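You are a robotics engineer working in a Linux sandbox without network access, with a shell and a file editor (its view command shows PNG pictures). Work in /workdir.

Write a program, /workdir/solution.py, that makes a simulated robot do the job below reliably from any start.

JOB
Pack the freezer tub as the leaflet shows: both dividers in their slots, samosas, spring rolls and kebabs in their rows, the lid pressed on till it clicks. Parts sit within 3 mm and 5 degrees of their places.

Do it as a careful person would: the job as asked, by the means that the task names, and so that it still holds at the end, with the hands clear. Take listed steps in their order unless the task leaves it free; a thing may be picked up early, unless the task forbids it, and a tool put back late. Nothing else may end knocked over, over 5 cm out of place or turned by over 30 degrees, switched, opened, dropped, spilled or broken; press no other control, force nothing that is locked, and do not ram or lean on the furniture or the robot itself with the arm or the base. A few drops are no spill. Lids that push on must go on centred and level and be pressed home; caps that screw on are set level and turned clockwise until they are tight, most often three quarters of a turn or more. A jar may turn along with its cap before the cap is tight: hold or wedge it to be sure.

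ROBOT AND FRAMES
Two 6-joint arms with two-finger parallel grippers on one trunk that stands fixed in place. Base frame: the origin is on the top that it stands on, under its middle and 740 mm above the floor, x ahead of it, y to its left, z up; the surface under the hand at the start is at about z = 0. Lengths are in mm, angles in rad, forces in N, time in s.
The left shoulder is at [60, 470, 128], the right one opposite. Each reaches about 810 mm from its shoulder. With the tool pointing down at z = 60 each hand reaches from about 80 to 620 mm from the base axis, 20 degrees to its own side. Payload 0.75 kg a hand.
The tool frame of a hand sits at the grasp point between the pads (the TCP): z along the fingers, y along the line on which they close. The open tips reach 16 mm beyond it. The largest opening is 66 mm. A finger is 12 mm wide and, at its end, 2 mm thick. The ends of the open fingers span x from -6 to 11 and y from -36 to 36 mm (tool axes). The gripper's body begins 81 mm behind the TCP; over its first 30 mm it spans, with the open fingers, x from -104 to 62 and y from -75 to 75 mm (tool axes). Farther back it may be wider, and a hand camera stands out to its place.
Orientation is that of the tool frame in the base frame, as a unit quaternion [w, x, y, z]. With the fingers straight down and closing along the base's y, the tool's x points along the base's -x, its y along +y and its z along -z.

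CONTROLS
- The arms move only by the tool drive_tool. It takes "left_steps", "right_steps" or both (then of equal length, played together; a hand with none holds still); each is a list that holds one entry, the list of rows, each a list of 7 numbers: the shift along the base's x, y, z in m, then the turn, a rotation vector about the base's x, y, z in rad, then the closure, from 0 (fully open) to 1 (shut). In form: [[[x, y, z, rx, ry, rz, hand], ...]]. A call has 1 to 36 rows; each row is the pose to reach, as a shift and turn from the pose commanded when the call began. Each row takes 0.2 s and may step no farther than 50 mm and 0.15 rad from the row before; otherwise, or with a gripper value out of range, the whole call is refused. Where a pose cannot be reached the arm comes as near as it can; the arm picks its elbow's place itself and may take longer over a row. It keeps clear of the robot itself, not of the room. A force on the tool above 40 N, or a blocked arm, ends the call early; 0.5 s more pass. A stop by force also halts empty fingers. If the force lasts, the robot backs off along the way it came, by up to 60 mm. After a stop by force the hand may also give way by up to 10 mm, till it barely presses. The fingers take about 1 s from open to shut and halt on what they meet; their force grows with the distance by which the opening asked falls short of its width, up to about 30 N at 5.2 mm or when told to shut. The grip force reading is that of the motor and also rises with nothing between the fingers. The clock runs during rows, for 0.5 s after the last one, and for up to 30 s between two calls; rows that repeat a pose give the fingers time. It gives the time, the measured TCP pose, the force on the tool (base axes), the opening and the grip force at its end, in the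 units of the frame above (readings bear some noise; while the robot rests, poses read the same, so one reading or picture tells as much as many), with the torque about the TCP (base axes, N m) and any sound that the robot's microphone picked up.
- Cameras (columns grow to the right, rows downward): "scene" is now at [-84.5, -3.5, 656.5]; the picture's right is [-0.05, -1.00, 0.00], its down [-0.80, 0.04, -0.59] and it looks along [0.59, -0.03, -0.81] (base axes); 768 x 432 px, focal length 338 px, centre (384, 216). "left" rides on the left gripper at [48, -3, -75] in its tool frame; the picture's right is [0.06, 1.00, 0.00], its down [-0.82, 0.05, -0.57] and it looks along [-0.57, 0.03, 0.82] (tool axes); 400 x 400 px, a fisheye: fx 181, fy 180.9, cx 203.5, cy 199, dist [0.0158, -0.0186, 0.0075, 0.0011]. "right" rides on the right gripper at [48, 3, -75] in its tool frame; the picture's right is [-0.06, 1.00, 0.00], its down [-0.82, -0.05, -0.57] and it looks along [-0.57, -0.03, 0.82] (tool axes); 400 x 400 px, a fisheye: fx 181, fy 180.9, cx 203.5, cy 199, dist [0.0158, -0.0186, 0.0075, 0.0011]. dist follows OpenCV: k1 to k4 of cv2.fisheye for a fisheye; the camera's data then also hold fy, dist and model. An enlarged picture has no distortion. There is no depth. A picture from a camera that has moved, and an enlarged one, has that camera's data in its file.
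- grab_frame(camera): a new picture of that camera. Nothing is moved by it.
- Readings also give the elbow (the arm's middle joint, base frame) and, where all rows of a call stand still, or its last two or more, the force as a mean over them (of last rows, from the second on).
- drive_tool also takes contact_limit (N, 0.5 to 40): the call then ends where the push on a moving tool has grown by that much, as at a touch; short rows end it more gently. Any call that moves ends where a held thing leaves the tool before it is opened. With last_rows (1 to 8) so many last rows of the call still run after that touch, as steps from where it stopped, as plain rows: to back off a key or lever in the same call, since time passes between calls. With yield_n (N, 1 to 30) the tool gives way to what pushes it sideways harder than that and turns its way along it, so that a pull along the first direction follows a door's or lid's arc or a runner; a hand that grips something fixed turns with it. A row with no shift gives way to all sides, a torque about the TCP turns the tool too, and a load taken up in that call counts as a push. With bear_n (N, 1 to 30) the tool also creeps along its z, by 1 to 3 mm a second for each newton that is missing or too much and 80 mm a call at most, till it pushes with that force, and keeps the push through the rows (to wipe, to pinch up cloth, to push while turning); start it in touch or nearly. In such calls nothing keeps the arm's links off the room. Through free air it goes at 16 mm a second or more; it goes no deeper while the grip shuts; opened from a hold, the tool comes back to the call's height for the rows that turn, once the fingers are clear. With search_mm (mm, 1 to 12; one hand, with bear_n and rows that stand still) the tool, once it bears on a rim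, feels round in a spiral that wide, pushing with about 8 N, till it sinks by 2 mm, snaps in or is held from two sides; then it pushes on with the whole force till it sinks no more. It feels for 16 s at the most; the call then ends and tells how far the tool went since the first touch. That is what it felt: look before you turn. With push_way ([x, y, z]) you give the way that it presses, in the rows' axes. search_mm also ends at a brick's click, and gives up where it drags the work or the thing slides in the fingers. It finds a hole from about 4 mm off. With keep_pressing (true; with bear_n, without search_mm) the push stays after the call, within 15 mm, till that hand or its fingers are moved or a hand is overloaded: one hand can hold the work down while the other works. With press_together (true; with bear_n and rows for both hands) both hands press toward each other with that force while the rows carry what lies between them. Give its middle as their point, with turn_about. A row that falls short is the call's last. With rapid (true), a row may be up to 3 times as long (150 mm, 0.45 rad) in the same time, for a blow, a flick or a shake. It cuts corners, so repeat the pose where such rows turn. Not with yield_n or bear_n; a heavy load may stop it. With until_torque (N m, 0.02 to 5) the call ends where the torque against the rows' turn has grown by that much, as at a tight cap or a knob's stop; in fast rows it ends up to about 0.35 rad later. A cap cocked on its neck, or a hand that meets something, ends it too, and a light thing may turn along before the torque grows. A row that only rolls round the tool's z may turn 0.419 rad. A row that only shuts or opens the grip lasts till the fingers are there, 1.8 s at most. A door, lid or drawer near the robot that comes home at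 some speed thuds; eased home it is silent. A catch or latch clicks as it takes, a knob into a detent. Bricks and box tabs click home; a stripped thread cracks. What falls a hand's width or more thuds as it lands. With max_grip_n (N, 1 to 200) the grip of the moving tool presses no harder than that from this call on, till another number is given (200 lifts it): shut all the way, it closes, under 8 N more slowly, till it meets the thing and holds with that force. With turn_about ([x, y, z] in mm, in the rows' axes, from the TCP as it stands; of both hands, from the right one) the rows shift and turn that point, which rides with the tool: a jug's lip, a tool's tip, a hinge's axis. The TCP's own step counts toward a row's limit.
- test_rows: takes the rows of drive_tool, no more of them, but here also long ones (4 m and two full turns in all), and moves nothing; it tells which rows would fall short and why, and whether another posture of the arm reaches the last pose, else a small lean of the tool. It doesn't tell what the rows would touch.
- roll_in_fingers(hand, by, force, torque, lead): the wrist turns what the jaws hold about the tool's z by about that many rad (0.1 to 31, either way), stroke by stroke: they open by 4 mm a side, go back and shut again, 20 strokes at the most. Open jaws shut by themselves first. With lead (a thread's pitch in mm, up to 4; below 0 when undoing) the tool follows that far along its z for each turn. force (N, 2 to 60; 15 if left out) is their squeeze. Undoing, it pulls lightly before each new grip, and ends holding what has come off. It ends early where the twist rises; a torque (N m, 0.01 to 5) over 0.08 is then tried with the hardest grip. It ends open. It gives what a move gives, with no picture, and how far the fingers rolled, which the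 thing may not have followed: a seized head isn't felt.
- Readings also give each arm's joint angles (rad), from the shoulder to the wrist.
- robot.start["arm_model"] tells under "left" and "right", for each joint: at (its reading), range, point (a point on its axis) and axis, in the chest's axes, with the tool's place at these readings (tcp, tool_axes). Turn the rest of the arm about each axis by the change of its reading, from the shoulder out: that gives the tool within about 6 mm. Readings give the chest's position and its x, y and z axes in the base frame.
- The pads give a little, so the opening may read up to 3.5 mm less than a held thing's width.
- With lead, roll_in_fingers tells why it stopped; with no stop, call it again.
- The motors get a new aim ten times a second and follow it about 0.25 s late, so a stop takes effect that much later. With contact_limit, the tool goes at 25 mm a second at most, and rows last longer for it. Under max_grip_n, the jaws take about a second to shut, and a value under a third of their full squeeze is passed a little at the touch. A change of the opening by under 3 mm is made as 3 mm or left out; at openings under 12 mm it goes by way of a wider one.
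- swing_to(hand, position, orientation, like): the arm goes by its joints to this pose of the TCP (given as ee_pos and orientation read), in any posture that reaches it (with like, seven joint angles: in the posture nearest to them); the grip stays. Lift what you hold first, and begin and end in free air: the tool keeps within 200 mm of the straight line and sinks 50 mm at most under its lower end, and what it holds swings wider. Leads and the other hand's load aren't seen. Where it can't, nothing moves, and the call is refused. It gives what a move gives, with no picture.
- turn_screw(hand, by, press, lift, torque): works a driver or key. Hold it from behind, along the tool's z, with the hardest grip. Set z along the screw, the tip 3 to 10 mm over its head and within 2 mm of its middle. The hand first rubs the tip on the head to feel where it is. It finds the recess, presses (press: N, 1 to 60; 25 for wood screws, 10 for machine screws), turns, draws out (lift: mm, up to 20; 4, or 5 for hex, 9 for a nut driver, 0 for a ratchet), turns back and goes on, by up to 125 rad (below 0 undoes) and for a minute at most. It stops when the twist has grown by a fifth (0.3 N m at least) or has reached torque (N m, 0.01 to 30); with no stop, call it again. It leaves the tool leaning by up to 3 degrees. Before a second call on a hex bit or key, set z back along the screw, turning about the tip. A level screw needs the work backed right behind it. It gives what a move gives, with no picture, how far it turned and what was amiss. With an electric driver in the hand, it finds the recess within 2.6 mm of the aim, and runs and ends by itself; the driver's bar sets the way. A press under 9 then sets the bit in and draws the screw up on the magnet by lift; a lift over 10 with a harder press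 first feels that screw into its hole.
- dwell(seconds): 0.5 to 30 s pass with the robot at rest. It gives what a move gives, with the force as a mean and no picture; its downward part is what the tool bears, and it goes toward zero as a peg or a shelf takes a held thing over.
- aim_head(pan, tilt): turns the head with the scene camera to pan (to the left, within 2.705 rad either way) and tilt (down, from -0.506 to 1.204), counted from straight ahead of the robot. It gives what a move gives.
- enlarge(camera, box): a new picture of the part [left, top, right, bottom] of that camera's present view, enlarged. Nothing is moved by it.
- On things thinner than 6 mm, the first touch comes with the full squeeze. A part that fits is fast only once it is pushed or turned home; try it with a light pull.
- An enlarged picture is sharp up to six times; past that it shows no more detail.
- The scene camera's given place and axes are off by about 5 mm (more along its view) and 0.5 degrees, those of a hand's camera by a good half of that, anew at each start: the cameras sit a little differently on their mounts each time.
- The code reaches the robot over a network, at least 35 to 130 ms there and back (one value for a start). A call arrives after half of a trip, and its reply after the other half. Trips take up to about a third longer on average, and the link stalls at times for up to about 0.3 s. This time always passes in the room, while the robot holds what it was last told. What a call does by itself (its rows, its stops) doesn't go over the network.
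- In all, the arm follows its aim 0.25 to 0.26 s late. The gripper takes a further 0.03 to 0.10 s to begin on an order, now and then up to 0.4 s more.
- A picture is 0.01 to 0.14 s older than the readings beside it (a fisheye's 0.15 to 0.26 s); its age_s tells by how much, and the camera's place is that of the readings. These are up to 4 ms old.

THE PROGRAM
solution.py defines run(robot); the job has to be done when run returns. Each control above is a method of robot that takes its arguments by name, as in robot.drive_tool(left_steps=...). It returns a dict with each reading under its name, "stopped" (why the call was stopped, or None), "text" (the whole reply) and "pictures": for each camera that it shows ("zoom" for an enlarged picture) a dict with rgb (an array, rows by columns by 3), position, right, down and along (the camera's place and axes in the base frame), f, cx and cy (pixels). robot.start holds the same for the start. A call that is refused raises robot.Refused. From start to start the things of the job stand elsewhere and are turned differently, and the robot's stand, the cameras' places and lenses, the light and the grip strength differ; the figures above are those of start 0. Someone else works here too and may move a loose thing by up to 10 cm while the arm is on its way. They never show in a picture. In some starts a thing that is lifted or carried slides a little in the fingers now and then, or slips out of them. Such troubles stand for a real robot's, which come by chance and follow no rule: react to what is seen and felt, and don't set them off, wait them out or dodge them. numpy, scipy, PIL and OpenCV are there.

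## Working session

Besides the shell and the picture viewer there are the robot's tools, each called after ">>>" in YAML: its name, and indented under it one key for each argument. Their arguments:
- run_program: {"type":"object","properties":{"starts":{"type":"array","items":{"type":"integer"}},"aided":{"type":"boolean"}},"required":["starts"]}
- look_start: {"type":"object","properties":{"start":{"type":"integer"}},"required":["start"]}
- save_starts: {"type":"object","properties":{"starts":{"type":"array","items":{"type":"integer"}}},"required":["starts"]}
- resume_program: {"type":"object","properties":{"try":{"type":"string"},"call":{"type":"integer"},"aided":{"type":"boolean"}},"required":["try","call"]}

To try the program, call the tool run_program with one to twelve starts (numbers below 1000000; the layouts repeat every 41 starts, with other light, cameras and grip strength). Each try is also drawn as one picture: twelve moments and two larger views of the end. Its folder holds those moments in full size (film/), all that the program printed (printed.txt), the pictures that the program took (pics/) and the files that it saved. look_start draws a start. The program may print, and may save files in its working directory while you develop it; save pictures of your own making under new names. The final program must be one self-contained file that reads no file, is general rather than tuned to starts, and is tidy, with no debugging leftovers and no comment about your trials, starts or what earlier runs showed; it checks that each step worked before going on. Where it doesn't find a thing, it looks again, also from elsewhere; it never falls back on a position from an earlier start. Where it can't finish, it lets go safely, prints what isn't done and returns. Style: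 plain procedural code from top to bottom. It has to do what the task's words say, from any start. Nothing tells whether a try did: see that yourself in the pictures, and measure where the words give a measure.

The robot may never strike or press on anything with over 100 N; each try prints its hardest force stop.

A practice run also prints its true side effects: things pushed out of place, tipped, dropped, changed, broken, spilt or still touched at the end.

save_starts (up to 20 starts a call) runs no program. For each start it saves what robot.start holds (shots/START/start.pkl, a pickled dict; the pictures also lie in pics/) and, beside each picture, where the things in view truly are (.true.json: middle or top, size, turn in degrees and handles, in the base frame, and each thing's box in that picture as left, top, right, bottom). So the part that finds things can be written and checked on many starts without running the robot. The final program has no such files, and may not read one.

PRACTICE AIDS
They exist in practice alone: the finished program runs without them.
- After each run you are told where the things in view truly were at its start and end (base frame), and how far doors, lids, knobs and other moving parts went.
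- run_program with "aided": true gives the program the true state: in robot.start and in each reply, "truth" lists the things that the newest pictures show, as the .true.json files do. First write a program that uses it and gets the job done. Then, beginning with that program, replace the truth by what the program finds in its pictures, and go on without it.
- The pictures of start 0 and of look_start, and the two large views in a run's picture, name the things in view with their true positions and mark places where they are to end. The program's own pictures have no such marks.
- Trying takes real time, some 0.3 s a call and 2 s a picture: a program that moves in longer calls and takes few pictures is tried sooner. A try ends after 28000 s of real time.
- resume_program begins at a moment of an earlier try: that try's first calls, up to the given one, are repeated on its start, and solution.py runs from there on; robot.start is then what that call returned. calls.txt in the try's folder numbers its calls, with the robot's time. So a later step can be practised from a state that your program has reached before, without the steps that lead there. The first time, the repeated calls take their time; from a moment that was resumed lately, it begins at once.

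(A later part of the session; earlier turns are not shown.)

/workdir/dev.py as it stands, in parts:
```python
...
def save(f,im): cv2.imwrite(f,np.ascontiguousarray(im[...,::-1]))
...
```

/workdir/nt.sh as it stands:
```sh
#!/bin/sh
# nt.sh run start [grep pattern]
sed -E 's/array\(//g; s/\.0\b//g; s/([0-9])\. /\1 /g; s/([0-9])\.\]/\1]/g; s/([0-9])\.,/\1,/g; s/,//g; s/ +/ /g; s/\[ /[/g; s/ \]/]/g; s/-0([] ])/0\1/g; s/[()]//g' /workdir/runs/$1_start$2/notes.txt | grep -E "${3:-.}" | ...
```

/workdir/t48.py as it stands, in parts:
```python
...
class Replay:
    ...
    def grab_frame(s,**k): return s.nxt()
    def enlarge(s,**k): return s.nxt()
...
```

```bash
cd /workdir && cat cmp.py | head -120; ./nt.sh 032 86 . 200 | head -150
```

```text
# ---- development only
NAMES={'teal divider':'divider','clear lid':'lid','freezer tub':'tub'}
def true_T(o):
    k=NAMES.get(o['name'],o['name']);c=o['centre'];y=rad(o['yaw']);flip=o.get('tilt',0)>90
    if k=='samosa': return flat_pose(*c,y+(-1 if flip else 1)*np.pi/2)@flat_pose(-7.9,0,0)
    if k=='tub': return flat_pose(c[0],c[1],c[2]-21,y+np.pi/2)
    if k=='lid': return flat_pose(c[0],c[1],c[2]-14.5,y+np.pi/2)
    return flat_pose(*c,y)
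def versus(part,truth,tub):
    tt=[true_T(o) for o in truth if o['name']=='freezer tub'];bias=(tub-tt[0])[:3,3]*[1,1,0] if tt else 0
    os_=[o for o in truth if NAMES.get(o['name'],o['name'])==part['kind']]
    if not os_: return None
    o=min(os_,key=lambda o:norm(true_T(o)[:3,3]+bias-part['T'][:3,3]));T=true_T(o)
    dy=0 if part['kind']=='kebab' else np.degrees(wrap(yaw_of(part['T'])-yaw_of(T),2*np.pi/SYMMETRY[part['kind']]))
    return np.r_[part['T'][:3,3]-T[:3,3]-bias,dy,np.degrees(tilt_of(part['T'])),o.get('tilt',0)]
LAST={}
def true_errors():
    truth=[o for l in TAP.log[-3:] for o in l[2].get('truth',[])]
    tt=[true_T(o) for o in truth if o['name']=='freezer tub'];out={}
    for n,(kind,place) in enumerate(PLACES):
        es=[(place_error(kind,place,inv(tt[0])@true_T(o)),o.get('tilt',0)) for o in truth if tt and NAMES.get(o['name'],o['name'])==kind]
        if es: out[n]=min(es,key=lambda e:norm(e[0][:3]))
    return out
def place_error(kind,place,D): return np.r_[(D-place)[:3,3],0 if kind=='kebab' else np.degrees(wrap(yaw_of(D)-yaw_of(place),2*np.pi/SYMMETRY[kind]))]
def report(world,tries):
    te=true_errors()
    for n,(kind,place) in enumerate(PLACES):
        ps=[p for p in world['parts'] if p['kind']==kind]
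        if not ps or not tries[n] or offset(kind,inv(world['tub'])@min(ps,key=lambda p:offset(kind,inv(world['tub'])@p['T'],place))['T'],place)>25: continue
        p=min(ps,key=lambda p:offset(kind,inv(world['tub'])@p['T'],place));e=place_error(kind,place,inv(world['tub'])@p['T'])
        key=(tries[n],tuple((e/2.5).round()))
        if n in LAST and LAST[n][0]==tries[n] and norm(LAST[n][1]-e)<1.2: continue
        LAST[n]=(tries[n],e)
        note('    =',n,'true',*te.get(n,()),'scene',e,p['share'])
    for kind in SHAPES:
        if lacking(world['parts'],kind): note('    LACKING',kind)
def note_move(n,move):
    if not move: return note('MOVE',n,PLACES[n][0],'none')
    note('MOVE',n,PLACES[n][0],move['arm']['name'],'from',move['start'][:3,3],'cost',move['cost'],'drop',move.get('drop'),'lean',np.degrees([tilt_of(move['grasp']['tool']),tilt_of(move['start']@move['grasp']['tool'])]),'w',round(move['grasp'].get('width',0)),*[k for k in('aside',) if move.get(k)],*(['RAKE',move['sweep']] if 'sweep' in move else []),*(['push',move['way'],move.get('aim')] if 'way' in move else []))
def summary(world,tries):
    te=true_errors();print('tries',''.join('%x'%t for t in tries),'worst',max([(round(float(norm(e[0][:2])),1),n) for n,e in te.items()],default=0),max([(round(float(abs(e[0][3])),1),n) for n,e in te.items()],default=0))
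def rel(name):
    """true pose of the highest such thing in the tub's frame"""
    t=[o for o in TAP.truth or [] if o['name']==name];u=[o for o in TAP.truth or [] if o['name']=='freezer tub']
    if not(t and u): return None
    o=max(t,key=lambda o:(o['centre'][0]>300,o['centre'][2],-o['centre'][1]))
    return np.r_[(inv(true_T(u[0]))@true_T(o))[:3,3],wrap(o['yaw']-u[0]['yaw'],90),o['tilt']],np.array(u[0]['centre'][:2]+[u[0]['yaw']])
 43 left calibrated 0.59 tub moved [-13.5 -27.4] [-0.2 0.3 -0.7 0.2 -0.5 -2]
 73 left calibrated 0.81 tub moved [0 0] [-0.4 0.4 -0.3 0.2 -0.9 -2.1]
 103 right calibrated 0.83 tub moved [0 0] [0.2 -0.2 0.1 -0.3 0.2 1.4]
 106 MOVE 0 divider right from [206.8 -50.6 38] cost 0 drop 0 lean [0 0.2] w 3
 109 seen 1 [0.3 -1.4 -0.7 0 0.2 -0.1]
 112 again 0.91 [-1.2 -4.5 4.8 -0.1 0 0]
 113 approach [-0.4 0.1 -1 0 0 -0.1]
 114 gripped 1.8 of 3 28.9
 117 held 1 [0 -0.2 0 0 -1.6 -0.1] 1.8
 117 tub 0.99 [0.5 1 0 0.3 0.1 0]
 121 hover [0.4 -0.1 -0.9 0.2 -0.2 0] [0 50 65 0 1] [389 -85 -90]
 124 tub 0.98 [1.6 0.7 0.3 0 0 -0.1]
 124 ends [0 0.2] [31 27.4] [0 49 52 0 2] [389 -85 -90]
 126 tub 0.93 [2.2 1.2 0.3 0.1 0 -0.2]
 126 ends [0 0.3] [24.1 21.3] [1 50 46 0 1] [389 -85 -90]
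 127 down [-0.1 -0.4 1.1 -0.3 0.5 0] [-1.7 -2.5 0.3] [0 50 22 0 0] [389 -85 -90]
 145 inspect 0.84 [385.5 -28.3 37.7] [-0.1 0.6] [[389 -35 34] -180 0]
 148 = 0 true [0 1 0 0] 0 scene [0 0 0 0] 0.84
 148 MOVE 1 divider right from [250.1 -51.2 38] cost 0 drop 0 lean [0 0.4] w 3
 151 seen 1 [-2.2 -0.7 0.8 0 0 -0.3]
 154 again 0.88 [-0.8 -4.8 3.9 -0.1 0 0]
 158 approach [-0.2 0 -0.8 0.3 -0.2 0]
 159 gripped 1.8 of 3 29.1
 162 held 1 [0 -0.3 0 0 -0.2 0] 1.8
 162 tub 0.99 [0.4 0.6 0.6 0.2 0 -0.1]
 167 hover [-0.1 -0.4 0.4 -0.4 -0.1 0.1] [1 -54 63 0 0] [389 -85 -90]
 170 tub 0.98 [1.3 0.7 0.5 0.1 0.1 -0.2]
 170 ends [-0.6 -0.1] [28.1 29.5] [0 -55 51 0 1] [390 -85 -90]
 172 tub 0.97 [1.4 1.4 0.5 0.1 0.1 0]
 172 ends [-0.6 -0.5] [21.3 23.2] [1 -56 45 0 1] [390 -84 -90]
 173 down [-0.2 -0.2 0.5 -0.3 0.1 0] [-2.9 -3.1 1.2] [0 -56 22 0 0] [390 -84 -90]
 191 inspect 0.95 [389.9 -133.4 34.3] [0.2 1.6] [[390 -140 34] -180 0]
 194 = 1 true [0 0 0 0] 0 scene [0 0 0 0] 0.95
 194 MOVE 2 samosa left from [346.6 233.4 22.6] cost 4.48 drop 4 lean [8.9 8.7] w 52
 197 seen 1 [1.2 -0.4 -1.5 -0.1 0.2 -0.3]
 200 again 0.98 [-0.2 0 0.7 -0.1 0.2 0.1]
 202 approach [-0.6 -0.4 -0.7 -0.6 0.2 -0.1]
 203 gripped 50.4 of 52.26 3.8
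 208 held 1 [-0.3 0.7 -0.5 -0.4 -0.7 0] 50.4
 208 tub 0.95 [-0.9 -1.9 0.5 -0.6 0 0.3]
 214 release [-0.1 0.1 2.9 0 0 -0.1] tilt 0.24 [6.7 -5.9 0]
 223 = 2 true [-13.9 -1.9 0.5 -2] 0 scene [-14.2 -1 0.6 -1.3] 0.97
 223 MOVE 2 samosa left from [447.6 14 27.1] cost 1.36 drop None lean [16 16.7] w 0 push 1 -1
 226 seen 1 [-1.7 -0.4 1.2 0 0.5 -0.4]
 227 tub 0.98 [-0.8 -0.7 0 -0.4 -0.3 -0.6]
 231 again 1 [-1.1 0 0.3 -0.1 0.7 0.7]
 235 approach [0.1 -0.7 -0.3 -0.1 0 -0.1]
 238 pushed [-0.1 0.1 -0.2 0 0.5 0.1]
 248 = 2 true [1.1 -2.2 0.5 -2] 0 scene [0 -1.2 0.6 -2] 0.9
 248 MOVE 3 samosa left from [447.6 233.4 22.7] cost 0.65 drop 1 lean [8 7.9] w 52
 250 seen 0.97 [0.1 -1.2 0.2 0 0.1 0.4]
 253 again 1 [-0.2 -0.2 -0.5 0 0.1 -0.2]
 255 approach [0.5 -0.2 -0.8 0.1 -0.1 0.1]
 256 gripped 51.6 of 52.38 2.2
 257 STOPPED stopped in row 7 left hand: the held thing left the tool; the commanded pose is now the measured one
 257 SHORT []
 278 inspect 0.99 resting [451.6 224.1 22.2] [-113.7 0.1] [[457 218 23] -84 0]
 281 MOVE 3 samosa left from [122.2 315.5 10.6] cost 1.01 drop 1 lean [8 8] w 52
 284 seen 1 [2.5 0.3 -1.9 -0.1 0 0]
 290 again 0.98 [-0.4 0.3 1.1 0 0 0.1]
 293 approach [0.1 -0.4 0.6 0 0.3 0.1]
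 294 gripped 50.7 of 52.38 3.1
 299 held 1 [0.7 0.7 -2.4 -0.4 -0.3 -0.4] 50.7
 299 tub 0.92 [-1.7 -0.9 0.1 -0.5 0 0]
 305 release [-0.3 -0.3 -1.5 0 0 0.2] tilt 0.5 [-3.5 3.9 -0.4]
 314 = 3 true [1.1 -1.1 0.5 0] 0 scene [0 -1.2 0.5 1.3] 0.97
 314 MOVE 4 samosa left from [451 224.9 22.7] cost 1 drop 1 lean [0 0.2] w 52
 317 seen 1 [1 -1.6 -0.7 0 0.2 -0.8]
 320 again 1 [-0.5 0.3 0.3 0 0.2 -0.1]
 323 approach [0.4 -0.3 0.2 0.1 -0.2 -0.1]
 324 gripped 51 of 52.38 3.4
 328 held 1 [0.7 -0.3 -0.3 -0.2 0 -0.4] 51
 328 tub 0.98 [-0.4 -0.2 0.2 -0.3 -0.2 -0.2]
 332 release [0 0 -0.4 -0.2 0.2 0.2] tilt 0.35 [1.9 -4.1 -0.1]
 341 = 4 true [0.4 0.3 0.5 -1] 0 scene [0.2 0.4 0 -0.2] 1
 341 MOVE 5 spring roll left from [289 161.6 22.9] cost 9.1 drop 1 lean [34.6 34.3] w 27
 344 seen 1 [2.2 0.8 0 -0.1 -0.3 -0.7]
 347 again 1 [-0.8 -0.4 0.6 -0.1 -0.2 -0.1]
 350 approach [0.4 -0.1 0.3 0 -0.1 0]
 351 gripped 24.3 of 26.85 3.3
 356 held 1 [0.4 0.3 -0.3 0 -1 0] 24.3
 356 tub 0.96 [-2.1 -0.9 0.2 -0.2 0 0]
 360 release [-0.1 0.2 0.3 0.1 0.1 0] tilt 1.17 [2.6 -4.6 1.2]
 369 = 5 true [-3 2.1 0.5 0] 0 scene [-1.8 2.2 -0.2 0.1] 0.92
 369 MOVE 5 spring roll right from [469.9 -77.1 27.3] cost 1.77 drop 1 lean [8 8.1] w 27
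 372 seen 1 [-1.2 1 -0.3 0.1 0 0.9]
 375 again 1 [-0.1 0 1.2 0.2 0 -0.1]
 382 approach [0.1 -0.5 0.1 -0.4 0.2 0]
 383 gripped 24.3 of 26.54 3
 387 held 0.84 [0.9 -0.4 0.2 0.1 0.2 -0.3] 24.3
 387 tub 0.95 [-1.1 -0.3 1.2 0 0 -0.2]
 391 release [-0.2 -0.2 1 -0.3 0 -0.1] tilt 0.28 [3.4 3.4 -0.1]
 400 = 5 true [-1.1 -1.9 0.5 -1] 0 scene [-0.1 -1.8 -0.3 -0.2] 1
 400 MOVE 6 spring roll left from [397 343.3 23] cost 3.07 drop 1 lean [32 31.9] w 27
 402 seen 1 [2.4 -0.8 -1.3 0.1 0.1 -0.6]
 407 again 1 [-0.4 0 0.8 0 -0.1 0]
 408 approach [0.1 -0.6 -0.5 0 0.1 -0.1]
 409 gripped 24.3 of 26.52 2
 410 STOPPED stopped in row 7 left hand: the held thing left the tool; the commanded pose is now the measured one
 410 SHORT []
 425 inspect 1 resting [398.4 344.8 22.6] [-36.2 0] [[396 336 24] 144 0]
 428 MOVE 6 spring roll left from [272.9 367.2 23.2] cost 3.24 drop 1 lean [32 32.2] w 27
 431 seen 1 [1.8 -2.3 -2.4 0.2 0 1]
 434 again 0.95 [-0.4 1.5 1.3 0.4 0 0.1]
 435 approach [0.5 -0.4 -0.5 -0.1 0 0.1]
 436 gripped 23.4 of 26.52 4
 441 held 1 [-0.2 0.2 -1.8 -0.1 -0.1 0.1] 23.4
 441 tub 0.98 [-1.1 -0.2 -0.7 -0.1 0 0]
 442 release [-0.1 -0.3 -0.1 -0.1 0 -0.2] tilt 0.36 [2.5 -2.9 0.7]
 451 = 6 true [0 2 0.5 0] 0 scene [0.1 1.9 -0.2 -0.9] 0.87
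 451 MOVE 6 spring roll right from [417.8 -78 27.3] cost 0 drop 1 lean [0 0.1] w 27
 454 seen 1 [-1 1.3 0.2 -0.1 0 1.3]
 458 again 1 [0 -0.1 0.6 -0.2 0 0.1]
 463 approach [-0.2 -0.7 0.7 -0.1 0.1 0.1]
 464 gripped 23.1 of 26.52 3.8
 468 held 0.91 [0.5 -0.1 -0.3 0 0.5 0] 23.1
 468 tub 0.89 [-2.3 -0.9 2.1 -0.4 0.3 0]
 469 release [-0.3 -0.2 0.5 0.1 -0.1 0.1] tilt 1 [3.7 3.9 -1.1]
 478 = 6 true [-1.1 -2 0.5 0] 0 scene [-0.9 -1.4 -0.2 -1.1] 0.88
 478 MOVE 7 spring roll left from [396.7 344.9 23.1] cost 3.2 drop 1 lean [24 23.9] w 27
 480 seen 1 [2.7 -0.8 -1.1 0.1 0.1 -0.8]
 483 again 1 [-0.4 0.1 0.8 0 0 0.1]
 487 approach [0.3 0.4 -0.6 0.4 -0.1 -0.2]
 488 gripped 24.3 of 26.52 2.2
 493 held 1 [0.8 0.1 1 -0.1 0.2 0] 22.2
 493 tub 0.93 [-1 -0.3 0.2 -0.2 0 0.1]
 497 release [-0.3 0.1 -0.7 0 0.2 -0.2] tilt 0.54 [3.1 -4.1 1.2]
 506 = 7 true [-0.1 0 0.5 0] 0 scene [0.5 0.2 -0.4 0.2] 0.9
 506 MOVE 8 spring roll left from [536.6 266.9 19.5] cost 1.9 drop 2 lean [0 12.5] w 27 aside
 509 seen 1 [0.5 -1.8 -1.4 5 10 -2]
 512 again 1 [-0.5 0 -0.2 1.4 6 1.4]
 514 approach [-0.3 0.2 0.6 -0.1 0.3 0]
 515 gripped 24.3 of 26.52 2.5
 518 STOPPED stopped in row 19 left hand: the held thing left the tool; the commanded pose is now the measured one
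 518 SHORT []
 523 SHORT ["row 8 row 8: the arm would meet the robot's body; short by 14 mm and 0 rad"]
 533 inspect 0.99 resting [135.6 -0.3 13.7] [-88.9 0] [[134 -8 12] -89 0]
 536 MOVE 8 spring roll right from [136.2 -0.8 11.2] cost 1.77 drop 1 lean [8 8] w 27
 539 seen 0.98 [-0.7 -0.4 1.5 0.1 0.1 0.7]
 542 again 0.98 [-0.5 0 0 0 0 0]
 543 approach [-0.2 -0.8 -0.5 -0.2 0 -0.1]
 544 gripped 23.4 of 26.54 2.5
 548 held 0.88 [0.2 0.1 -0.8 -0.1 0.2 -0.2] 23.4
 548 tub 0.97 [0.3 -0.6 1.5 -0.4 0 0.2]
 550 release [-0.3 -0.2 0.6 -0.2 0.5 0.1] tilt 0.53 [3.3 3.8 -1.2]
 559 = 8 true [0.9 -0.1 0.5 0] 0 scene [0.8 -1 -0.5 -1] 1
 559 MOVE 9 kebab right from [199.5 108.4 20.8] cost 5.73 drop 4 lean [17.8 17.7] w 41
 562 seen 0.95 [0 0.4 2.7 0 -0.1 0]
 568 again 0.97 [-0.2 -0.5 0.4 0 0 0]
 570 approach [0.3 0.1 -0.4 0.1 0.1 0]
```

```bash
cd /workdir && ls runs/031_start89/pics | tail -50 | tr '\n' ' '; cat src/e_motion.py; ./nt.sh 032 89 . 200 | tail -32
```

```text
661_zoom.json 661_zoom.png 662_zoom.json 662_zoom.png 663_zoom.json 663_zoom.png 666_zoom.json 666_zoom.png 671_zoom.json 671_zoom.png 680_right.json 680_right.png 681_zoom.json 681_zoom.png 690_zoom.json 690_zoom.png 691_zoom.json 691_zoom.png 692_zoom.json 692_zoom.png 694_right.json 694_right.png 698_right.json 698_right.png 706_right.json 706_right.png 734_right.json 734_right.png 736_right.json 736_right.png 738_right.json 738_right.png 742_zoom.json 742_zoom.png 743_zoom.json 743_zoom.png 744_zoom.json 744_zoom.png 745_zoom.json 745_zoom.png 746_zoom.json 746_zoom.png 748_right.json 748_right.png 752_right.json 752_right.png 764_right.json 764_right.png 785_zoom.json 785_zoom.png 

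# ---------------------------------------------------------------- moving an arm
# The joints are soft and stick: one moves only while its command leads it by a certain angle.
# So each row carries that lead, and what is still missing after a move is learnt as a "trim".

FULL_OPENING = 66.0


def take_reading(arm, reply):
    name = arm["name"]
    w, x, y, z = reply[name + "_orientation"]
    read = pose(Rotation.from_quat([x, y, z, w]).as_matrix(), reply[name + "_ee_pos"])
    q = np.array(reply[name + "_joint angles"])[[0, 1, 3, 4, 5, 6]] * joint_signs(name)
    arm["q"] = q + np.linalg.lstsq(jacobian(name, q), difference(read, forward(name, q)), rcond=1e-5)[0]
    arm["tool"] = true_pose(arm, arm["q"])
    arm["opening"] = reply[name + "_gripper_width"]
    arm["force"] = np.array(reply[name + "_force"])


def joint_signs(name):
    return np.array([-SIDE[name], 1, 1, -SIDE[name], 1, -SIDE[name]])


def lead(q, ways):
    """How far the command must lie from joints that are to move these ways (1 or -1), or to rest (0)."""
    reach = (UPPER_ARM @ about_y(q[1])[0] + FOREARM * np.sin(q[1] + q[2])) / 500
    sag = np.array([0, -2.5 - 15 * reach, -8, 0, 0, 0])
    friction = np.array([2.4, 6 + 6 * reach, 7, 2, 2.8, 1.5])
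    return (sag + ways * friction) / 1000


def swing(robot, arm, T):
    """Go to a pose in free air, in the usual posture; the command is known exactly after it."""
    q = joints_for(arm, T)
    command = forward(arm["name"], q + lead(q, 0))
    x, y, z, w = Rotation.from_matrix(command[:3, :3]).as_quat()
    like = np.insert(q * joint_signs(arm["name"]), 2, 0)
    reply = robot.swing_to(hand=arm["name"], position=command[:3, 3].tolist(), orientation=[w, x, y, z], like=like.tolist())
    take_reading(arm, reply)
    arm["command"], arm["stopped"] = command, reply["stopped"]


def send(robot, arm, commands, **options):
    """Play commanded poses as rows, in as many calls as it takes. False if the robot stopped or fell short."""
    rows = []
    for command in commands:
        last = rows[-1] if rows else arm["command"]
        step = difference(command, last)
        parts = int(max(norm(step[:3]) / 45, norm(step[3:]) / 0.14)) + 1
        rows += [nudged(last, step * (part + 1) / parts) for part in range(parts)]
    for first in range(0, len(rows), 20):
        batch = rows[first:first + 20]
        steps = [[*(difference(command, arm["command"]) * [1e-3, 1e-3, 1e-3, 1, 1, 1]).tolist(), float(arm["closure"])]
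                 for command in batch]
        reply = robot.drive_tool(**{arm["name"] + "_steps": [steps]}, **options)
        take_reading(arm, reply)
        arm["command"], arm["reply"] = batch[-1], reply
        arm["heard"] += reply.get("heard") or ""
        if reply["stopped"]:
            arm["command"], arm["stopped"] = forward(arm["name"], arm["q"]), reply["stopped"]
        if reply["stopped"] or "out of reach" in reply["text"]:
            note("   SHORT", [v for k, v in reply.items() if "reach" in k])  #D
            return False
    return True


def follow(robot, arm, path, **options):
    """Lead the joints through a list of angles and rest on the last. An arm that was stopped stays so till that is cleared."""
    if arm["stopped"] or not np.isfinite(path).all():
        return False
    last, joints, aims = arm["q"], np.arange(6), []
    for q in path:
        ways = np.sign(q - last).astype(int) * (np.abs(q - last) > 3e-4)
        aims.append(q + lead(q, ways) + arm["trim"][ways, joints])
        last = q
    jog = np.array([0, 0.004, 0, 0, 0, 0]) * (ways[1] == 0)
    aims += [aims[-1] + jog, aims[-1] - jog, last + lead(last, 0)]
    done = send(robot, arm, [forward(arm["name"], aim) for aim in aims], **options)
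    if done and np.abs(last - arm["q"]).max() < 0.015:
        arm["trim"][ways, joints] += 0.5 * (last - arm["q"]).clip(-0.005, 0.005) * (ways != 0)
        arm["trim"] = arm["trim"].clip(-0.008, 0.008)
    return done


def straight(arm, T, step=12.0, start=None):
    """Joint angles along the straight line to T; the last steps are short."""
    start = arm["tool"] if start is None else start
    way = difference(T, start)
    count = int(max(norm(way[:3]) / step, norm(way[3:]) / 0.08)) + 1
    shares = np.r_[np.arange(1, count), count - 0.4, count] / count
    return [joints_for(arm, nudged(start, way * share)) for share in shares]


def within_reach(arm, T, span=575):
    """T, drawn toward the shoulder as far as the arm's length demands."""
    wrist = T[:3, 3] - T[:3, 2] * HAND - SHOULDER[arm["name"]] - arm["errors"][12:]
    allowed = np.sqrt(span ** 2 - wrist[2] ** 2) / norm(wrist[:2])
    return nudged(T, np.r_[wrist[:2] * min(0, allowed - 1), 0, 0, 0, 0])


def across(arm, start, end):
    """Joint angles along the straight line between two poses; the tool turns the way that its joints allow."""
    first, last = joints_for(arm, start), joints_for(arm, end)
    if not np.isfinite(last - first).all():
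        return [last - first]
    count = int(max(np.abs(last - first) / [0.08, 0.08, 0.1, 0.12, 0.12, 0.12])) + 2
    path = []
    for share in np.arange(1, count + 1) / count:
        T = true_pose(arm, first + share * (last - first))
        path.append(joints_for(arm, within_reach(arm, pose(T[:3, :3], (start + share * (end - start))[:3, 3]), 592)))
    return path


def travel(robot, arm, T, height=110):
    start, end = (within_reach(arm, raised(P, max(0, height - P[2, 3])), 592) for P in (arm["tool"], T))
    path = straight(arm, start, 25) + across(arm, start, end)
    return follow(robot, arm, path + (straight(arm, T, 20, end) if end[2, 3] > T[2, 3] else []))


def settle(robot, arm, T, close=0.5, level=1.0, tries=5):
    """Bring the tool to T: to within close (mm) sideways and level in height. The wrist makes the finest moves."""
    for _ in range(tries):
        miss = difference(T, arm["tool"])
        if norm(miss[:2]) < close and abs(miss[2]) < level and abs(miss[5]) < 0.005 and norm(miss[3:5]) < 0.015:
            return True
        slopes = jacobian(arm["name"], arm["q"] + arm["errors"][:6])
        step = np.r_[0, 0, 0, np.linalg.solve(slopes[[0, 1, 5], 3:], miss[[0, 1, 5]])]
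        left = miss - slopes @ step
        if abs(left[2]) > level or norm(left[3:5]) > 0.012:
            step = joints_for(arm, T) - arm["q"]
        if not follow(robot, arm, [arm["q"] + step * (np.abs(step) > 8e-4)]):
            break
    return norm(difference(T, arm["tool"])[:3]) < 2 * max(close, level)


def wriggle(robot, arm, tool, top, bottom, radius, turns):
    """Sink from one height above a pose to another, while the wrist leads the tool round in circles and twists it."""
    path = []
    for share in np.arange(1, 8 * turns + 1) / (8 * turns):
        q, angle = joints_for(arm, raised(tool, top + share * (bottom - top))), 2 * np.pi * turns * share
        circle = radius * min(1, turns * share) * np.array([np.cos(angle), np.sin(angle), 0.004 * np.sin(0.6 * angle)])
        path.append(q + np.r_[0, 0, 0, np.linalg.solve(jacobian(arm["name"], q)[[0, 1, 5], 3:], circle)])
    return follow(robot, arm, path + [joints_for(arm, raised(tool, bottom))])


def holding(arm):
    asked = FULL_OPENING * (1 - arm["closure"])
    return arm["opening"] > (asked + 4 if asked else 0.8)


def set_opening(robot, arm, opening, force=200, rows=1):
    arm["closure"], arm["stopped"] = 1 - opening / FULL_OPENING, None
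    send(robot, arm, [arm["command"]] * rows, max_grip_n=force)


# ---------------------------------------------------------------- taking pictures

def hand_picture(robot, arm, box=None):
    reply = robot.enlarge(camera=arm["name"], box=box) if box else robot.grab_frame(camera=arm["name"])
    return dict(next(iter(reply["pictures"].values())), eye=arm["tool"] @ arm["mount"], cast=arm["cast"], range=110,
                q=arm["q"], opening=arm["opening"], blocks=moved_blocks(arm["tool"], hand_blocks(arm["opening"])))


def box_around(picture, points, least=0):
    """The part of a camera's view that shows these points."""
    pixels = pixels_of(picture, points)
    middle, half = (pixels.max(0) + pixels.min(0)) / 2, np.maximum(np.ptp(pixels, axis=0), least) / 2
    size = np.array(picture["rgb"].shape[1::-1])
    return [int(value) for value in np.r_[(middle - half).clip(0, size - 30), (middle + half).clip(30, size)]]


def close_up(robot, arm, points):
    return hand_picture(robot, arm, box_around(dict(arm["lens"], eye=arm["tool"] @ arm["mount"]), points))


def scene_picture(robot, scene, points):
    zoom = robot.enlarge(camera="scene", box=box_around(scene, points))["pictures"]["zoom"]
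    return dict(zoom, eye=scene["eye"], cast=scene["cast"], range=750, blocks=[])
 584 release [0.1 0.1 -0.7 0.2 -0.4 0.2] tilt 1.11 [-1.1 0.2 -0.1]
 593 = 11 true [1 -0.2 0 0] 0 scene [0.5 -0.5 -0.5 0] 0.83
 593 MOVE 12 kebab left from [410.8 128.8 20.5] cost 4.2 drop 2 lean [0 0.4] w 41 aside
 596 seen 1 [0.8 -0.6 1 0.1 -0.4 0]
 599 again 1 [-0.2 0.3 0.1 0.1 -0.4 0]
 600 approach [0.7 -0.1 -0.5 -0.2 -0.2 0.1]
 601 gripped 39.1 of 40.95 3.6
 606 held 0.96 [0.9 0 -0.7 0.1 0.3 0.7] 39.1
 608 release [-0.2 -0.3 0 -0.1 -0.1 0] tilt 0.29 [0.2 -1.4 -0.4]
 617 MOVE 12 kebab right from [134.8 -1.9 9.3] cost 4.2 drop 8 lean [0 0.1] w 41
 620 seen 1 [1.1 -0.9 1.9 0 0.1 0]
 624 again 1 [0 -0.1 -0.3 -0.1 0.1 0]
 626 approach [0.7 0.1 -0.8 0 0.1 0]
 627 gripped 38.9 of 40.95 1.8
 631 held 0.76 [0.4 0 -0.6 0.1 0.3 -0.5] 38.9
 631 tub 0.84 [-0.5 1 1 -0.1 -0.2 0.1]
 635 release [-0.2 -0.1 -0.8 -0.4 0 0.3] tilt 0.36 [1.7 -0.7 -0.8]
 644 = 12 true [0 0.8 0 0] 0 scene [-1 0.6 -0.2 0] 0.86
 644 MOVE 13 lid right from [319.1 -404 12] cost 0.03 drop 0 lean [0 0.4] w 16
 646 seen 1 [-0.6 -0.6 0.2 0.1 0.2 0]
 649 again 1 [0.1 0.6 0.3 0.1 0 -0.1]
 651 approach [-0.6 0.2 0.6 0 0.2 0]
 652 gripped 15.6 of 16 21.4
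 656 held 0.96 [-1.2 -0.4 -0.1 0.4 0.3 0.3] 15.6
 656 tub 0.76 [-0.2 -0.1 0.2 0.1 0 0.1]
 662 hover [1 0.6 3.6 0.2 -0.2 0.1] [0 -1 42.5 0 1] [403 -57 -90]
 664 down 7 [0.6 -1.2 -1.5 -0.5 0.3 0.1] [-4.5 -5.3 4.7] [1 0 35.5 0 0] [403 -57 -90]
 665 down 11 [0.3 -1.3 -1.4 -0.8 0.6 0.1] [-0.9 -1.4 14] [0 1 35.5 0 0] [404 -57 -90]
 666 down 15 [0.1 -1.5 -1.3 -1.1 0.7 0.1] [-8.5 -7.6 9.8] [0 1 35.5 0 0] [404 -57 -90]
 667 down 19 [-0.2 -1.8 -1.1 -1.3 0.9 0.3] [-9 -10.7 15.6] [1 0 35.5 0 0] [404 -56 -90]
 668 SOUND snap
 668 down 23 [0.2 -2.2 2.7 -1.6 1 0.3] [-7.3 -7.3 15.5] [0 0 34.5 0 0] [404 -56 -90]
```

```bash
cd /workdir && python -c "
from PIL import Image
names=['698_right','706_right','734_right','736_right','738_right','748_right','752_right','764_right']
im=Image.new('RGB',(1600,800))
for i,n in enumerate(names): im.paste(Image.open('runs/031_start89/pics/%s.png'%n).convert('RGB'),(400*(i%4),400*(i//4)))
im.save('tmp/v.png')
"; grep -h -E "down .*|SOUND snap" runs/0[12]*/notes.txt runs/03*/notes.txt 2>/dev/null | grep -A1 "SOUND snap" | grep down | sed -E 's/array\(//g' | awk '{print $3}' | sort -n | uniq -c
```

```text
      2 11
      9 15
     13 19
     11 23
      1 27
```

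View /workdir/tmp/v.png

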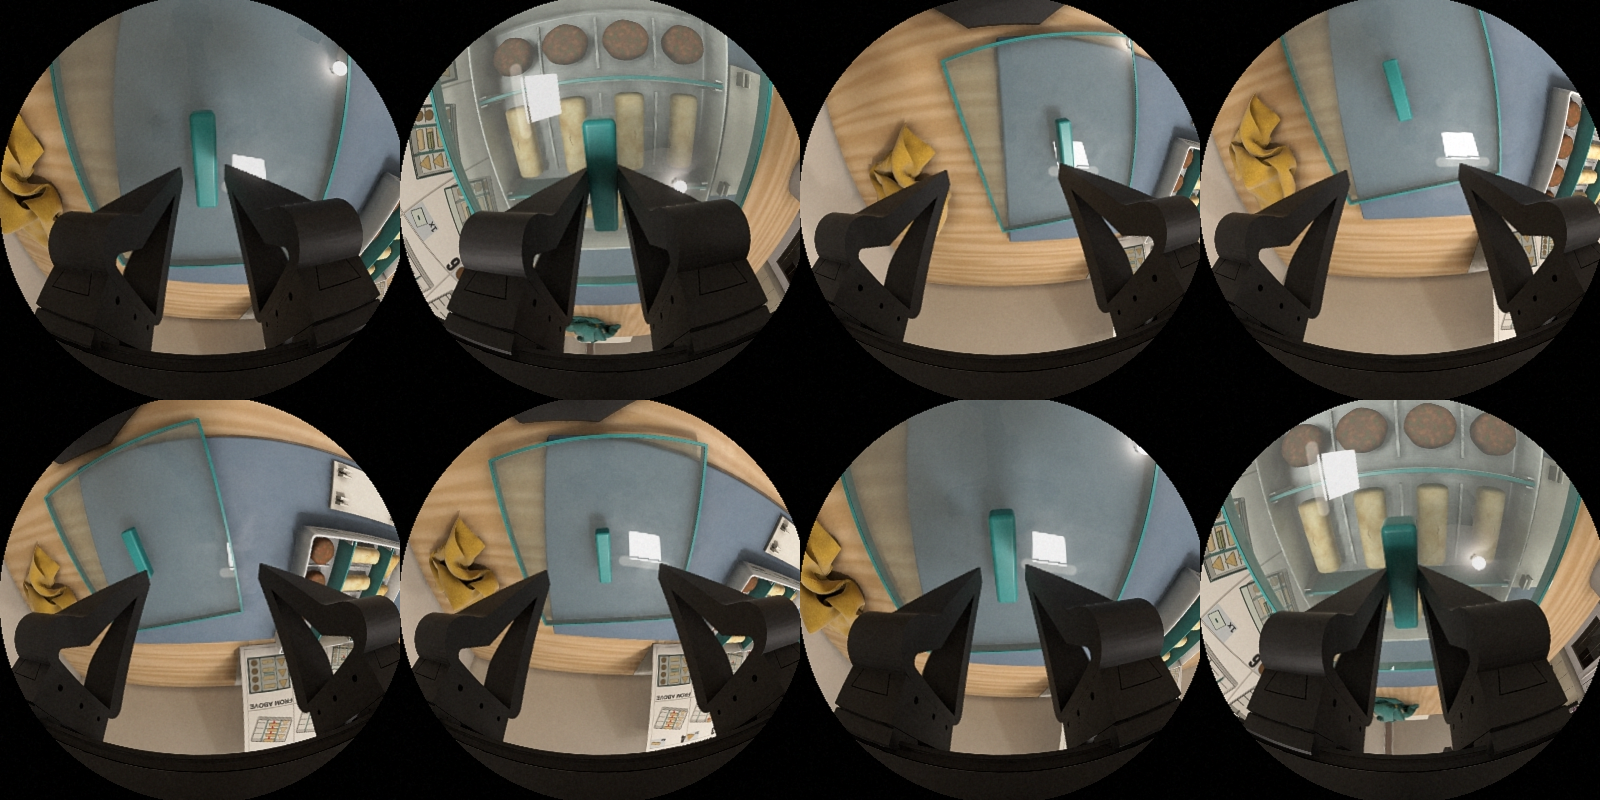

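```bash
cd /workdir && cat > solution.py <<'EOF'
import numpy as np
def run(robot):
    print(robot.start["text"][:900])
    r = robot.grab_frame(camera="right")
    r2 = robot.grab_frame(camera="scene")
    for o in r["truth"] + r2["truth"]:
        if o["name"] in ("clear lid", "freezer tub", "teal divider"):
            print({k: v for k, v in o.items() if k in ("name", "centre", "yaw", "tilt", "top", "size")})
    robot.enlarge(camera="scene", box=[330, 130, 510, 290])
EOF
```

```text
(no output)
```

>>> resume_program:
  try: "031_start89"
  call: 663
  aided: true

```text
start 89: the program ran to its end; ended at 1125 s after 3 calls; force stops 0; side effects: batch lid is still touched; picture: runs/033_start89/film.png
truly, at the start (base frame, mm): freezer tub middle [402.0, -58.0, 33.0], turned -90.0 degrees; teal divider middle [245.0, -58.0, 38.0], turned -90.0 degrees; teal divider middle [205.0, -58.0, 38.0], turned -90.0 degrees; samosa middle [293.0, 340.0, 23.0], turned -99.0 degrees; samosa middle [353.0, 223.0, 23.0], turned -102.0 degrees; samosa middle [453.0, 226.0, 23.0], turned -86.0 degrees; spring roll middle [450.0, 344.0, 24.0], turned -37.0 degrees; spring roll middle [541.0, 318.0, 19.0], turned -55.0 degrees; spring roll middle [130.0, 139.0, 12.0], turned -36.0 degrees; spring roll middle [204.0, 377.0, 24.0], turned -47.0 degrees; kebab middle [482.0, 135.0, 21.0], turned 4.0 degrees; kebab middle [409.0, 129.0, 21.0], turned -143.0 degrees; kebab middle [232.0, 163.0, 21.0], turned -113.0 degrees; kebab middle [120.0, 58.0, 9.0], turned -86.0 degrees; clear lid middle [316.0, -403.0, 27.0], turned -169.0 degrees; yellow napkin middle [386.0, -644.0, 18.0], its own corners [[355.0, -667.0, 1.0], [272.0, -608.0, 13.0], [461.0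, -672.0, 18.0], [483.0, -710.0, 1.0]], 20% lying open
truly, at the end (base frame, mm): freezer tub middle [403.0, -56.0, 33.0], turned -90.0 degrees; teal divider middle [403.0, -6.0, 34.0], turned -180.0 degrees; teal divider middle [403.0, -111.0, 34.0], turned -180.0 degrees; samosa middle [470.0, 41.0, 26.0], turned 29.0 degrees; samosa middle [328.0, 27.0, 26.0], turned 150.0 degrees; samosa middle [411.0, 36.0, 26.0], turned -90.0 degrees; spring roll middle [430.0, -59.0, 27.0], turned -90.0 degrees; spring roll middle [322.0, -60.0, 27.0], turned 90.0 degrees; spring roll middle [484.0, -59.0, 27.0], turned -90.0 degrees; spring roll middle [376.0, -60.0, 27.0], turned 91.0 degrees; kebab middle [377.0, -150.0, 25.0], turned 139.0 degrees; kebab middle [322.0, -150.0, 25.0], turned -66.0 degrees; kebab middle [431.0, -151.0, 25.0], turned -91.0 degrees; kebab middle [483.0, -151.0, 25.0], turned -85.0 degrees; clear lid middle [407.0, -56.0, 64.0], turned -90.0 degrees; blue prep board middle [350.0, -50.0, 6.0], turned -90.0 degrees
time: 1124.6
left_ee_pos: [294.8, 561.7, 203.1]
left_orientation: [0.0, -0.044, 0.999, -0.003]
left_force: [0.2, 0.5, -0.1]
left_torque: [0.01, 0.01, 0.0]
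left_gripper_width: 66.0
left_grasp_force: 0.1
left_joint angles: [-0.377, -0.347, 0.0, 2.011, 0.005, 1.48, -0.29]
left_elbow: [17.1, 452.9, 430.0]
right_ee_pos: [407.1, -56.0, 81.5]
right_orientation: [-0.017, 0.711, -0.703, -0.014]
right_force: [-1.5, -1.6, 20.4]
right_torque: [-0.28, 0.33, 0.03]
right_gripper_width: 15.8
right_grasp_force: 21.1
right_joint angles: [0.864, 0.684, 0.0, 1.026, 0.024, 1.396, -0.723]
right_elbow: [213.0, -291.0, 323.0]
right joints allow a turn about the tool's z of: [3.665, -2.269]
chest position: [0.2, -0.2, 128.1]
chest axes: [[1.0, 0.0, 0.0003], [0.0, 1.0, 0.0], [-0.0003, 0.0, 1.0]]
head pan, tilt: [0.002, 1.0]
{'name': 'freezer tub', 'centre': [403.0, -56.0, 33.0], 'size': [270.0, 226.0, 42.0], 'yaw': -90.0, 'tilt': 0}
{'name': 'teal divider', 'centre': [403.0, -6.0, 34.0], 'size': [219.0, 3.0, 36.0], 'yaw': -180.0, 'tilt': 0}
{'name': 'teal divider', 'centre': [403.0, -111.0, 34.0], 'size': [219.0, 3.0, 36.0], 'yaw': -180.0, 'tilt': 0}
{'name': 'clear lid', 'centre': [407.0, -56.0, 64.0], 'size': [278.0, 234.0, 29.0], 'yaw': -90.0, 'tilt': 2}
{'name': 'freezer tub', 'centre': [403.0, -56.0, 33.0], 'size': [270.0, 226.0, 42.0], 'yaw': -90.0, 'tilt': 0}
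{'name': 'teal divider', 'centre': [403.0, -6.0, 34.0], 'size': [219.0, 3.0, 36.0], 'yaw': -180.0, 'tilt': 0}
{'name': 'teal divider', 'centre': [403.0, -111.0, 34.0], 'size': [219.0, 3.0, 36.0], 'yaw': -180.0, 'tilt': 0}
{'name': 'clear lid', 'centre': [407.0, -56.0, 64.0], 'size': [278.0, 234.0, 29.0], 'yaw': -90.0, 'tilt': 2}
```

```bash
cd /workdir && for f in runs/0*/notes.txt; do r=$(echo $f | sed -E 's/runs\/([0-9]+)_start([0-9]+).*/\1 \2/'); ./nt.sh $r . 200 | awk -v r="$r" '/MOVE 13/{m=1} m&&/ held /{h=$0} m&&/ tub /{t=$0} m&&/ hover /{v=$0} m&&/down 7 /{print r, "|", h, "|", t, "|", v, "|", $0}' ; done | sed -E 's/ +[0-9]+ (held|tub|hover|down)/ \1/g' | awk -F'|' '{split($5,a,"[][]"); print $1, $2, $3, "down", a[6]}' | cut -c1-150
```

```text
020 0   held 0.93 [-2.8 0 -0.3 -0.3 0.8 0.2] 15.4   tub 0.99 [1.4 1.5 -1.3 0 0 -0.2]  down 1 0 35.5 0 0
020 10   held 0.94 [-1 0 1.5 -0.7 0 0.1] 15.5   tub 0.83 [0 0.5 0.3 0 0 -0.1]  down 0 0 35.5 0 0
020 15   held 0.96 [-1.7 0.1 2.4 -0.9 1.4 0.2] 15.2   tub 0.99 [-0.8 -0.3 -1 0 0 0.1]  down 0 0 35.5 0 0
020 2   held 0.95 [-0.8 0.1 1.9 -0.8 0.2 0.1] 15.4   tub 0.75 [0.5 0.2 0.4 0.2 0 0.1]  down 0 1 35.5 0 0
020 4   held 0.93 [-2.9 0 1.4 -0.7 1.5 0.3] 15.6   tub 1 [0 0.9 0.1 0.1 0 0]  down 0 1 35.5 0 0
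020 8   held 0.95 [-3 -0.2 1.5 -0.4 1.3 0.1] 15.2   tub 0.96 [0.2 0.8 -0.4 0 0 -0.1]  down 0 1 35.5 0 0
021 12   held 0.96 [-0.4 -0.3 0.4 0.1 0.4 0.2] 15.6   tub 0.73 [-0.3 -0.2 -1.1 0 0 0]  down 0 0 35.5 0 0
021 13   held 0.95 [-1.7 -0.4 0.6 -0.1 0.7 0.2] 15.3   tub 0.62 [0.1 -0.5 -0.1 0.1 0 0]  down 0 0 35.5 0 0
021 14   held 0.95 [-2 -0.1 0.5 -0.4 0.8 0.4] 15.4   tub 0.76 [-0.5 -0.6 -0.1 -0.1 0 0]  down 0 0 35.5 0 0
021 17   held 0.96 [-2.6 -0.4 2 -0.1 0.8 0.1] 15.2   tub 0.72 [0 -0.3 0.1 0 -0.1 0.1]  down 0 1 35.5 0 0
021 3   held 0.96 [-0.8 -0.1 0.7 -0.5 -0.1 0.2] 15.2   tub 0.75 [0.1 -0.6 -0.2 -0.2 0 0]  down 1 0 35.5 0 0
021 5   held 0.96 [-1.5 -0.4 0.4 0.1 0.7 0.1] 15.1   tub 0.7 [-0.2 -0.5 0.1 0 -0.1 0.1]  down 0 0 35.5 0 0
021 6   held 0.96 [-2.8 -0.3 1.8 -0.3 0.4 0] 15.6   tub 0.63 [0.1 0.6 -0.2 0.4 -0.1 0.1]  down 1 0 35.5 0 0
021 7   held 0.96 [-1 -0.4 -0.4 0 0.5 0.2] 15.5   tub 0.71 [0.1 -0.5 0.1 0 0 0]  down 1 0 35.5 0 0
021 9   held 0.96 [-2.2 -0.6 -0.3 0.6 0 0.4] 15.2   tub 0.69 [0.5 0.1 -0.4 -0.1 0 0]  down 0 0 35.5 0 0
026 1   held 0.98 [-1.7 -0.5 1.1 0.1 -0.1 0] 15.5   tub 0.67 [0.1 1.2 -0.2 0.2 -0.1 0]  down 0 1 35.5 0 0
026 13   held 0.93 [-3.2 -0.4 0.5 0.2 0.3 0.1] 15.3   tub 0.68 [0.8 -1.3 0.7 0.1 -0.1 0]  down 1 0 35.5 0 0
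026 3   held 0.94 [0 -0.5 0.9 0.4 -0.3 0.3] 15.2   tub 0.73 [-0.4 -2.7 -0.6 -0.1 0 -0.1]  down 1 1 35.5 0 0
026 5   held 0.96 [-1.1 -0.5 0.2 0.2 -0.1 -0.2] 15.1   tub 0.65 [-0.5 -0.4 0 -0.1 0 0]  down 1 1 35.5 0 0
026 8   held 0.99 [-2.3 -0.5 1.2 0.4 0.3 -0.1] 15.2   tub 0.72 [-0.4 1 0 0.2 0 0.1]  down 1 0 35.5 0 0
027 46   held 0.96 [-1 -0.3 5.3 0 0.2 0.1] 15.4   tub 0.73 [-0.1 -0.3 0.3 0 0 -0.1]  down 1 0 35.5 0 0
027 47   held 0.96 [-2.2 -0.3 1.3 0 -0.4 0.3] 15.5   tub 0.73 [-0.1 -0.7 -1.3 0 -0.1 0.1]  down 1 1 35.5 0 0
027 48   held 0.96 [-0.7 -0.3 0 0.2 0.1 0] 15.4   tub 0.76 [-0.4 -0.1 0.2 0 0 0.1]  down 0 0 35.5 0 0
027 49   held 0.95 [-0.9 -0.3 0.3 0 -0.1 0.2] 15.4   tub 0.78 [0.1 -0.2 0.8 0 0 0]  down 0 0 35.5 0 0
027 51   held 0.95 [-1.6 -0.4 0.8 0.2 0 -0.1] 15.2   tub 0.74 [-0.4 -1.1 0.3 0.1 0 0]  down 0 1 35.5 0 0
027 52   held 0.96 [-0.5 -0.3 0.8 -0.1 -0.1 0.2] 15.5   tub 0.72 [-0.2 -0.2 -0.3 0 0 0]  down 1 0 35.5 0 0
027 53   held 0.97 [-1.8 -0.7 0.5 0.8 -0.1 0.3] 15.5   tub 0.69 [-0.2 0.1 -0.1 0.3 -0.1 0]  down 0 0 35.5 0 0
027 54   held 0.96 [-0.6 -0.3 0.7 0.1 0.1 0.2] 15.2   tub 0.74 [0.1 -0.2 0.4 0 0 0.1]  down 0 1 35.5 0 0
027 55   held 0.95 [-1.8 -0.5 0.7 0.5 0.3 0.5] 15.4   tub 0.71 [0.9 0 0.8 0.1 0 0.1]  down 1 0 35.5 0 0
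027 56   held 0.95 [-2.2 -0.5 2 0.1 -0.2 -0.1] 15.2   tub 0.71 [-0.2 -0.5 -0.2 0 -0.1 0.2]  down 0 0 35.5 0 0
027 57   held 0.99 [-1.7 -0.3 0.9 0 0.1 0.1] 15.3   tub 0.78 [0.4 0.1 1.2 0 -0.1 0.1]  down 1 1 35.5 0 0
032 101   held 0.95 [-1.6 -0.3 1 0 0.1 0.2] 15.4   tub 0.74 [0.2 0 0 0 -0.1 0]  down 1 0 35.5 0 0
032 86   held 0.96 [-1.4 -0.4 2 0 -0.2 0.3] 15.3   tub 0.67 [-0.2 -0.8 0.5 0 0 0]  down 0 0 35.5 0 0
032 89   held 0.96 [-1.2 -0.4 -0.1 0.4 0.3 0.3] 15.6   tub 0.76 [-0.2 -0.1 0.2 0.1 0 0.1]  down 1 0 35.5 0 0
032 92   held 0.95 [-0.3 -0.3 4.8 0.4 0.1 0.3] 15.2   tub 0.67 [0 -0.5 0 0 0 0]  down 0 1 35.5 0 0
032 93   held 0.95 [-0.6 -0.4 1 -0.2 0.2 0.3] 15.4   tub 0.73 [0.3 -0.1 0.5 -0.1 0 0]  down 1 1 35.5 0 0
```

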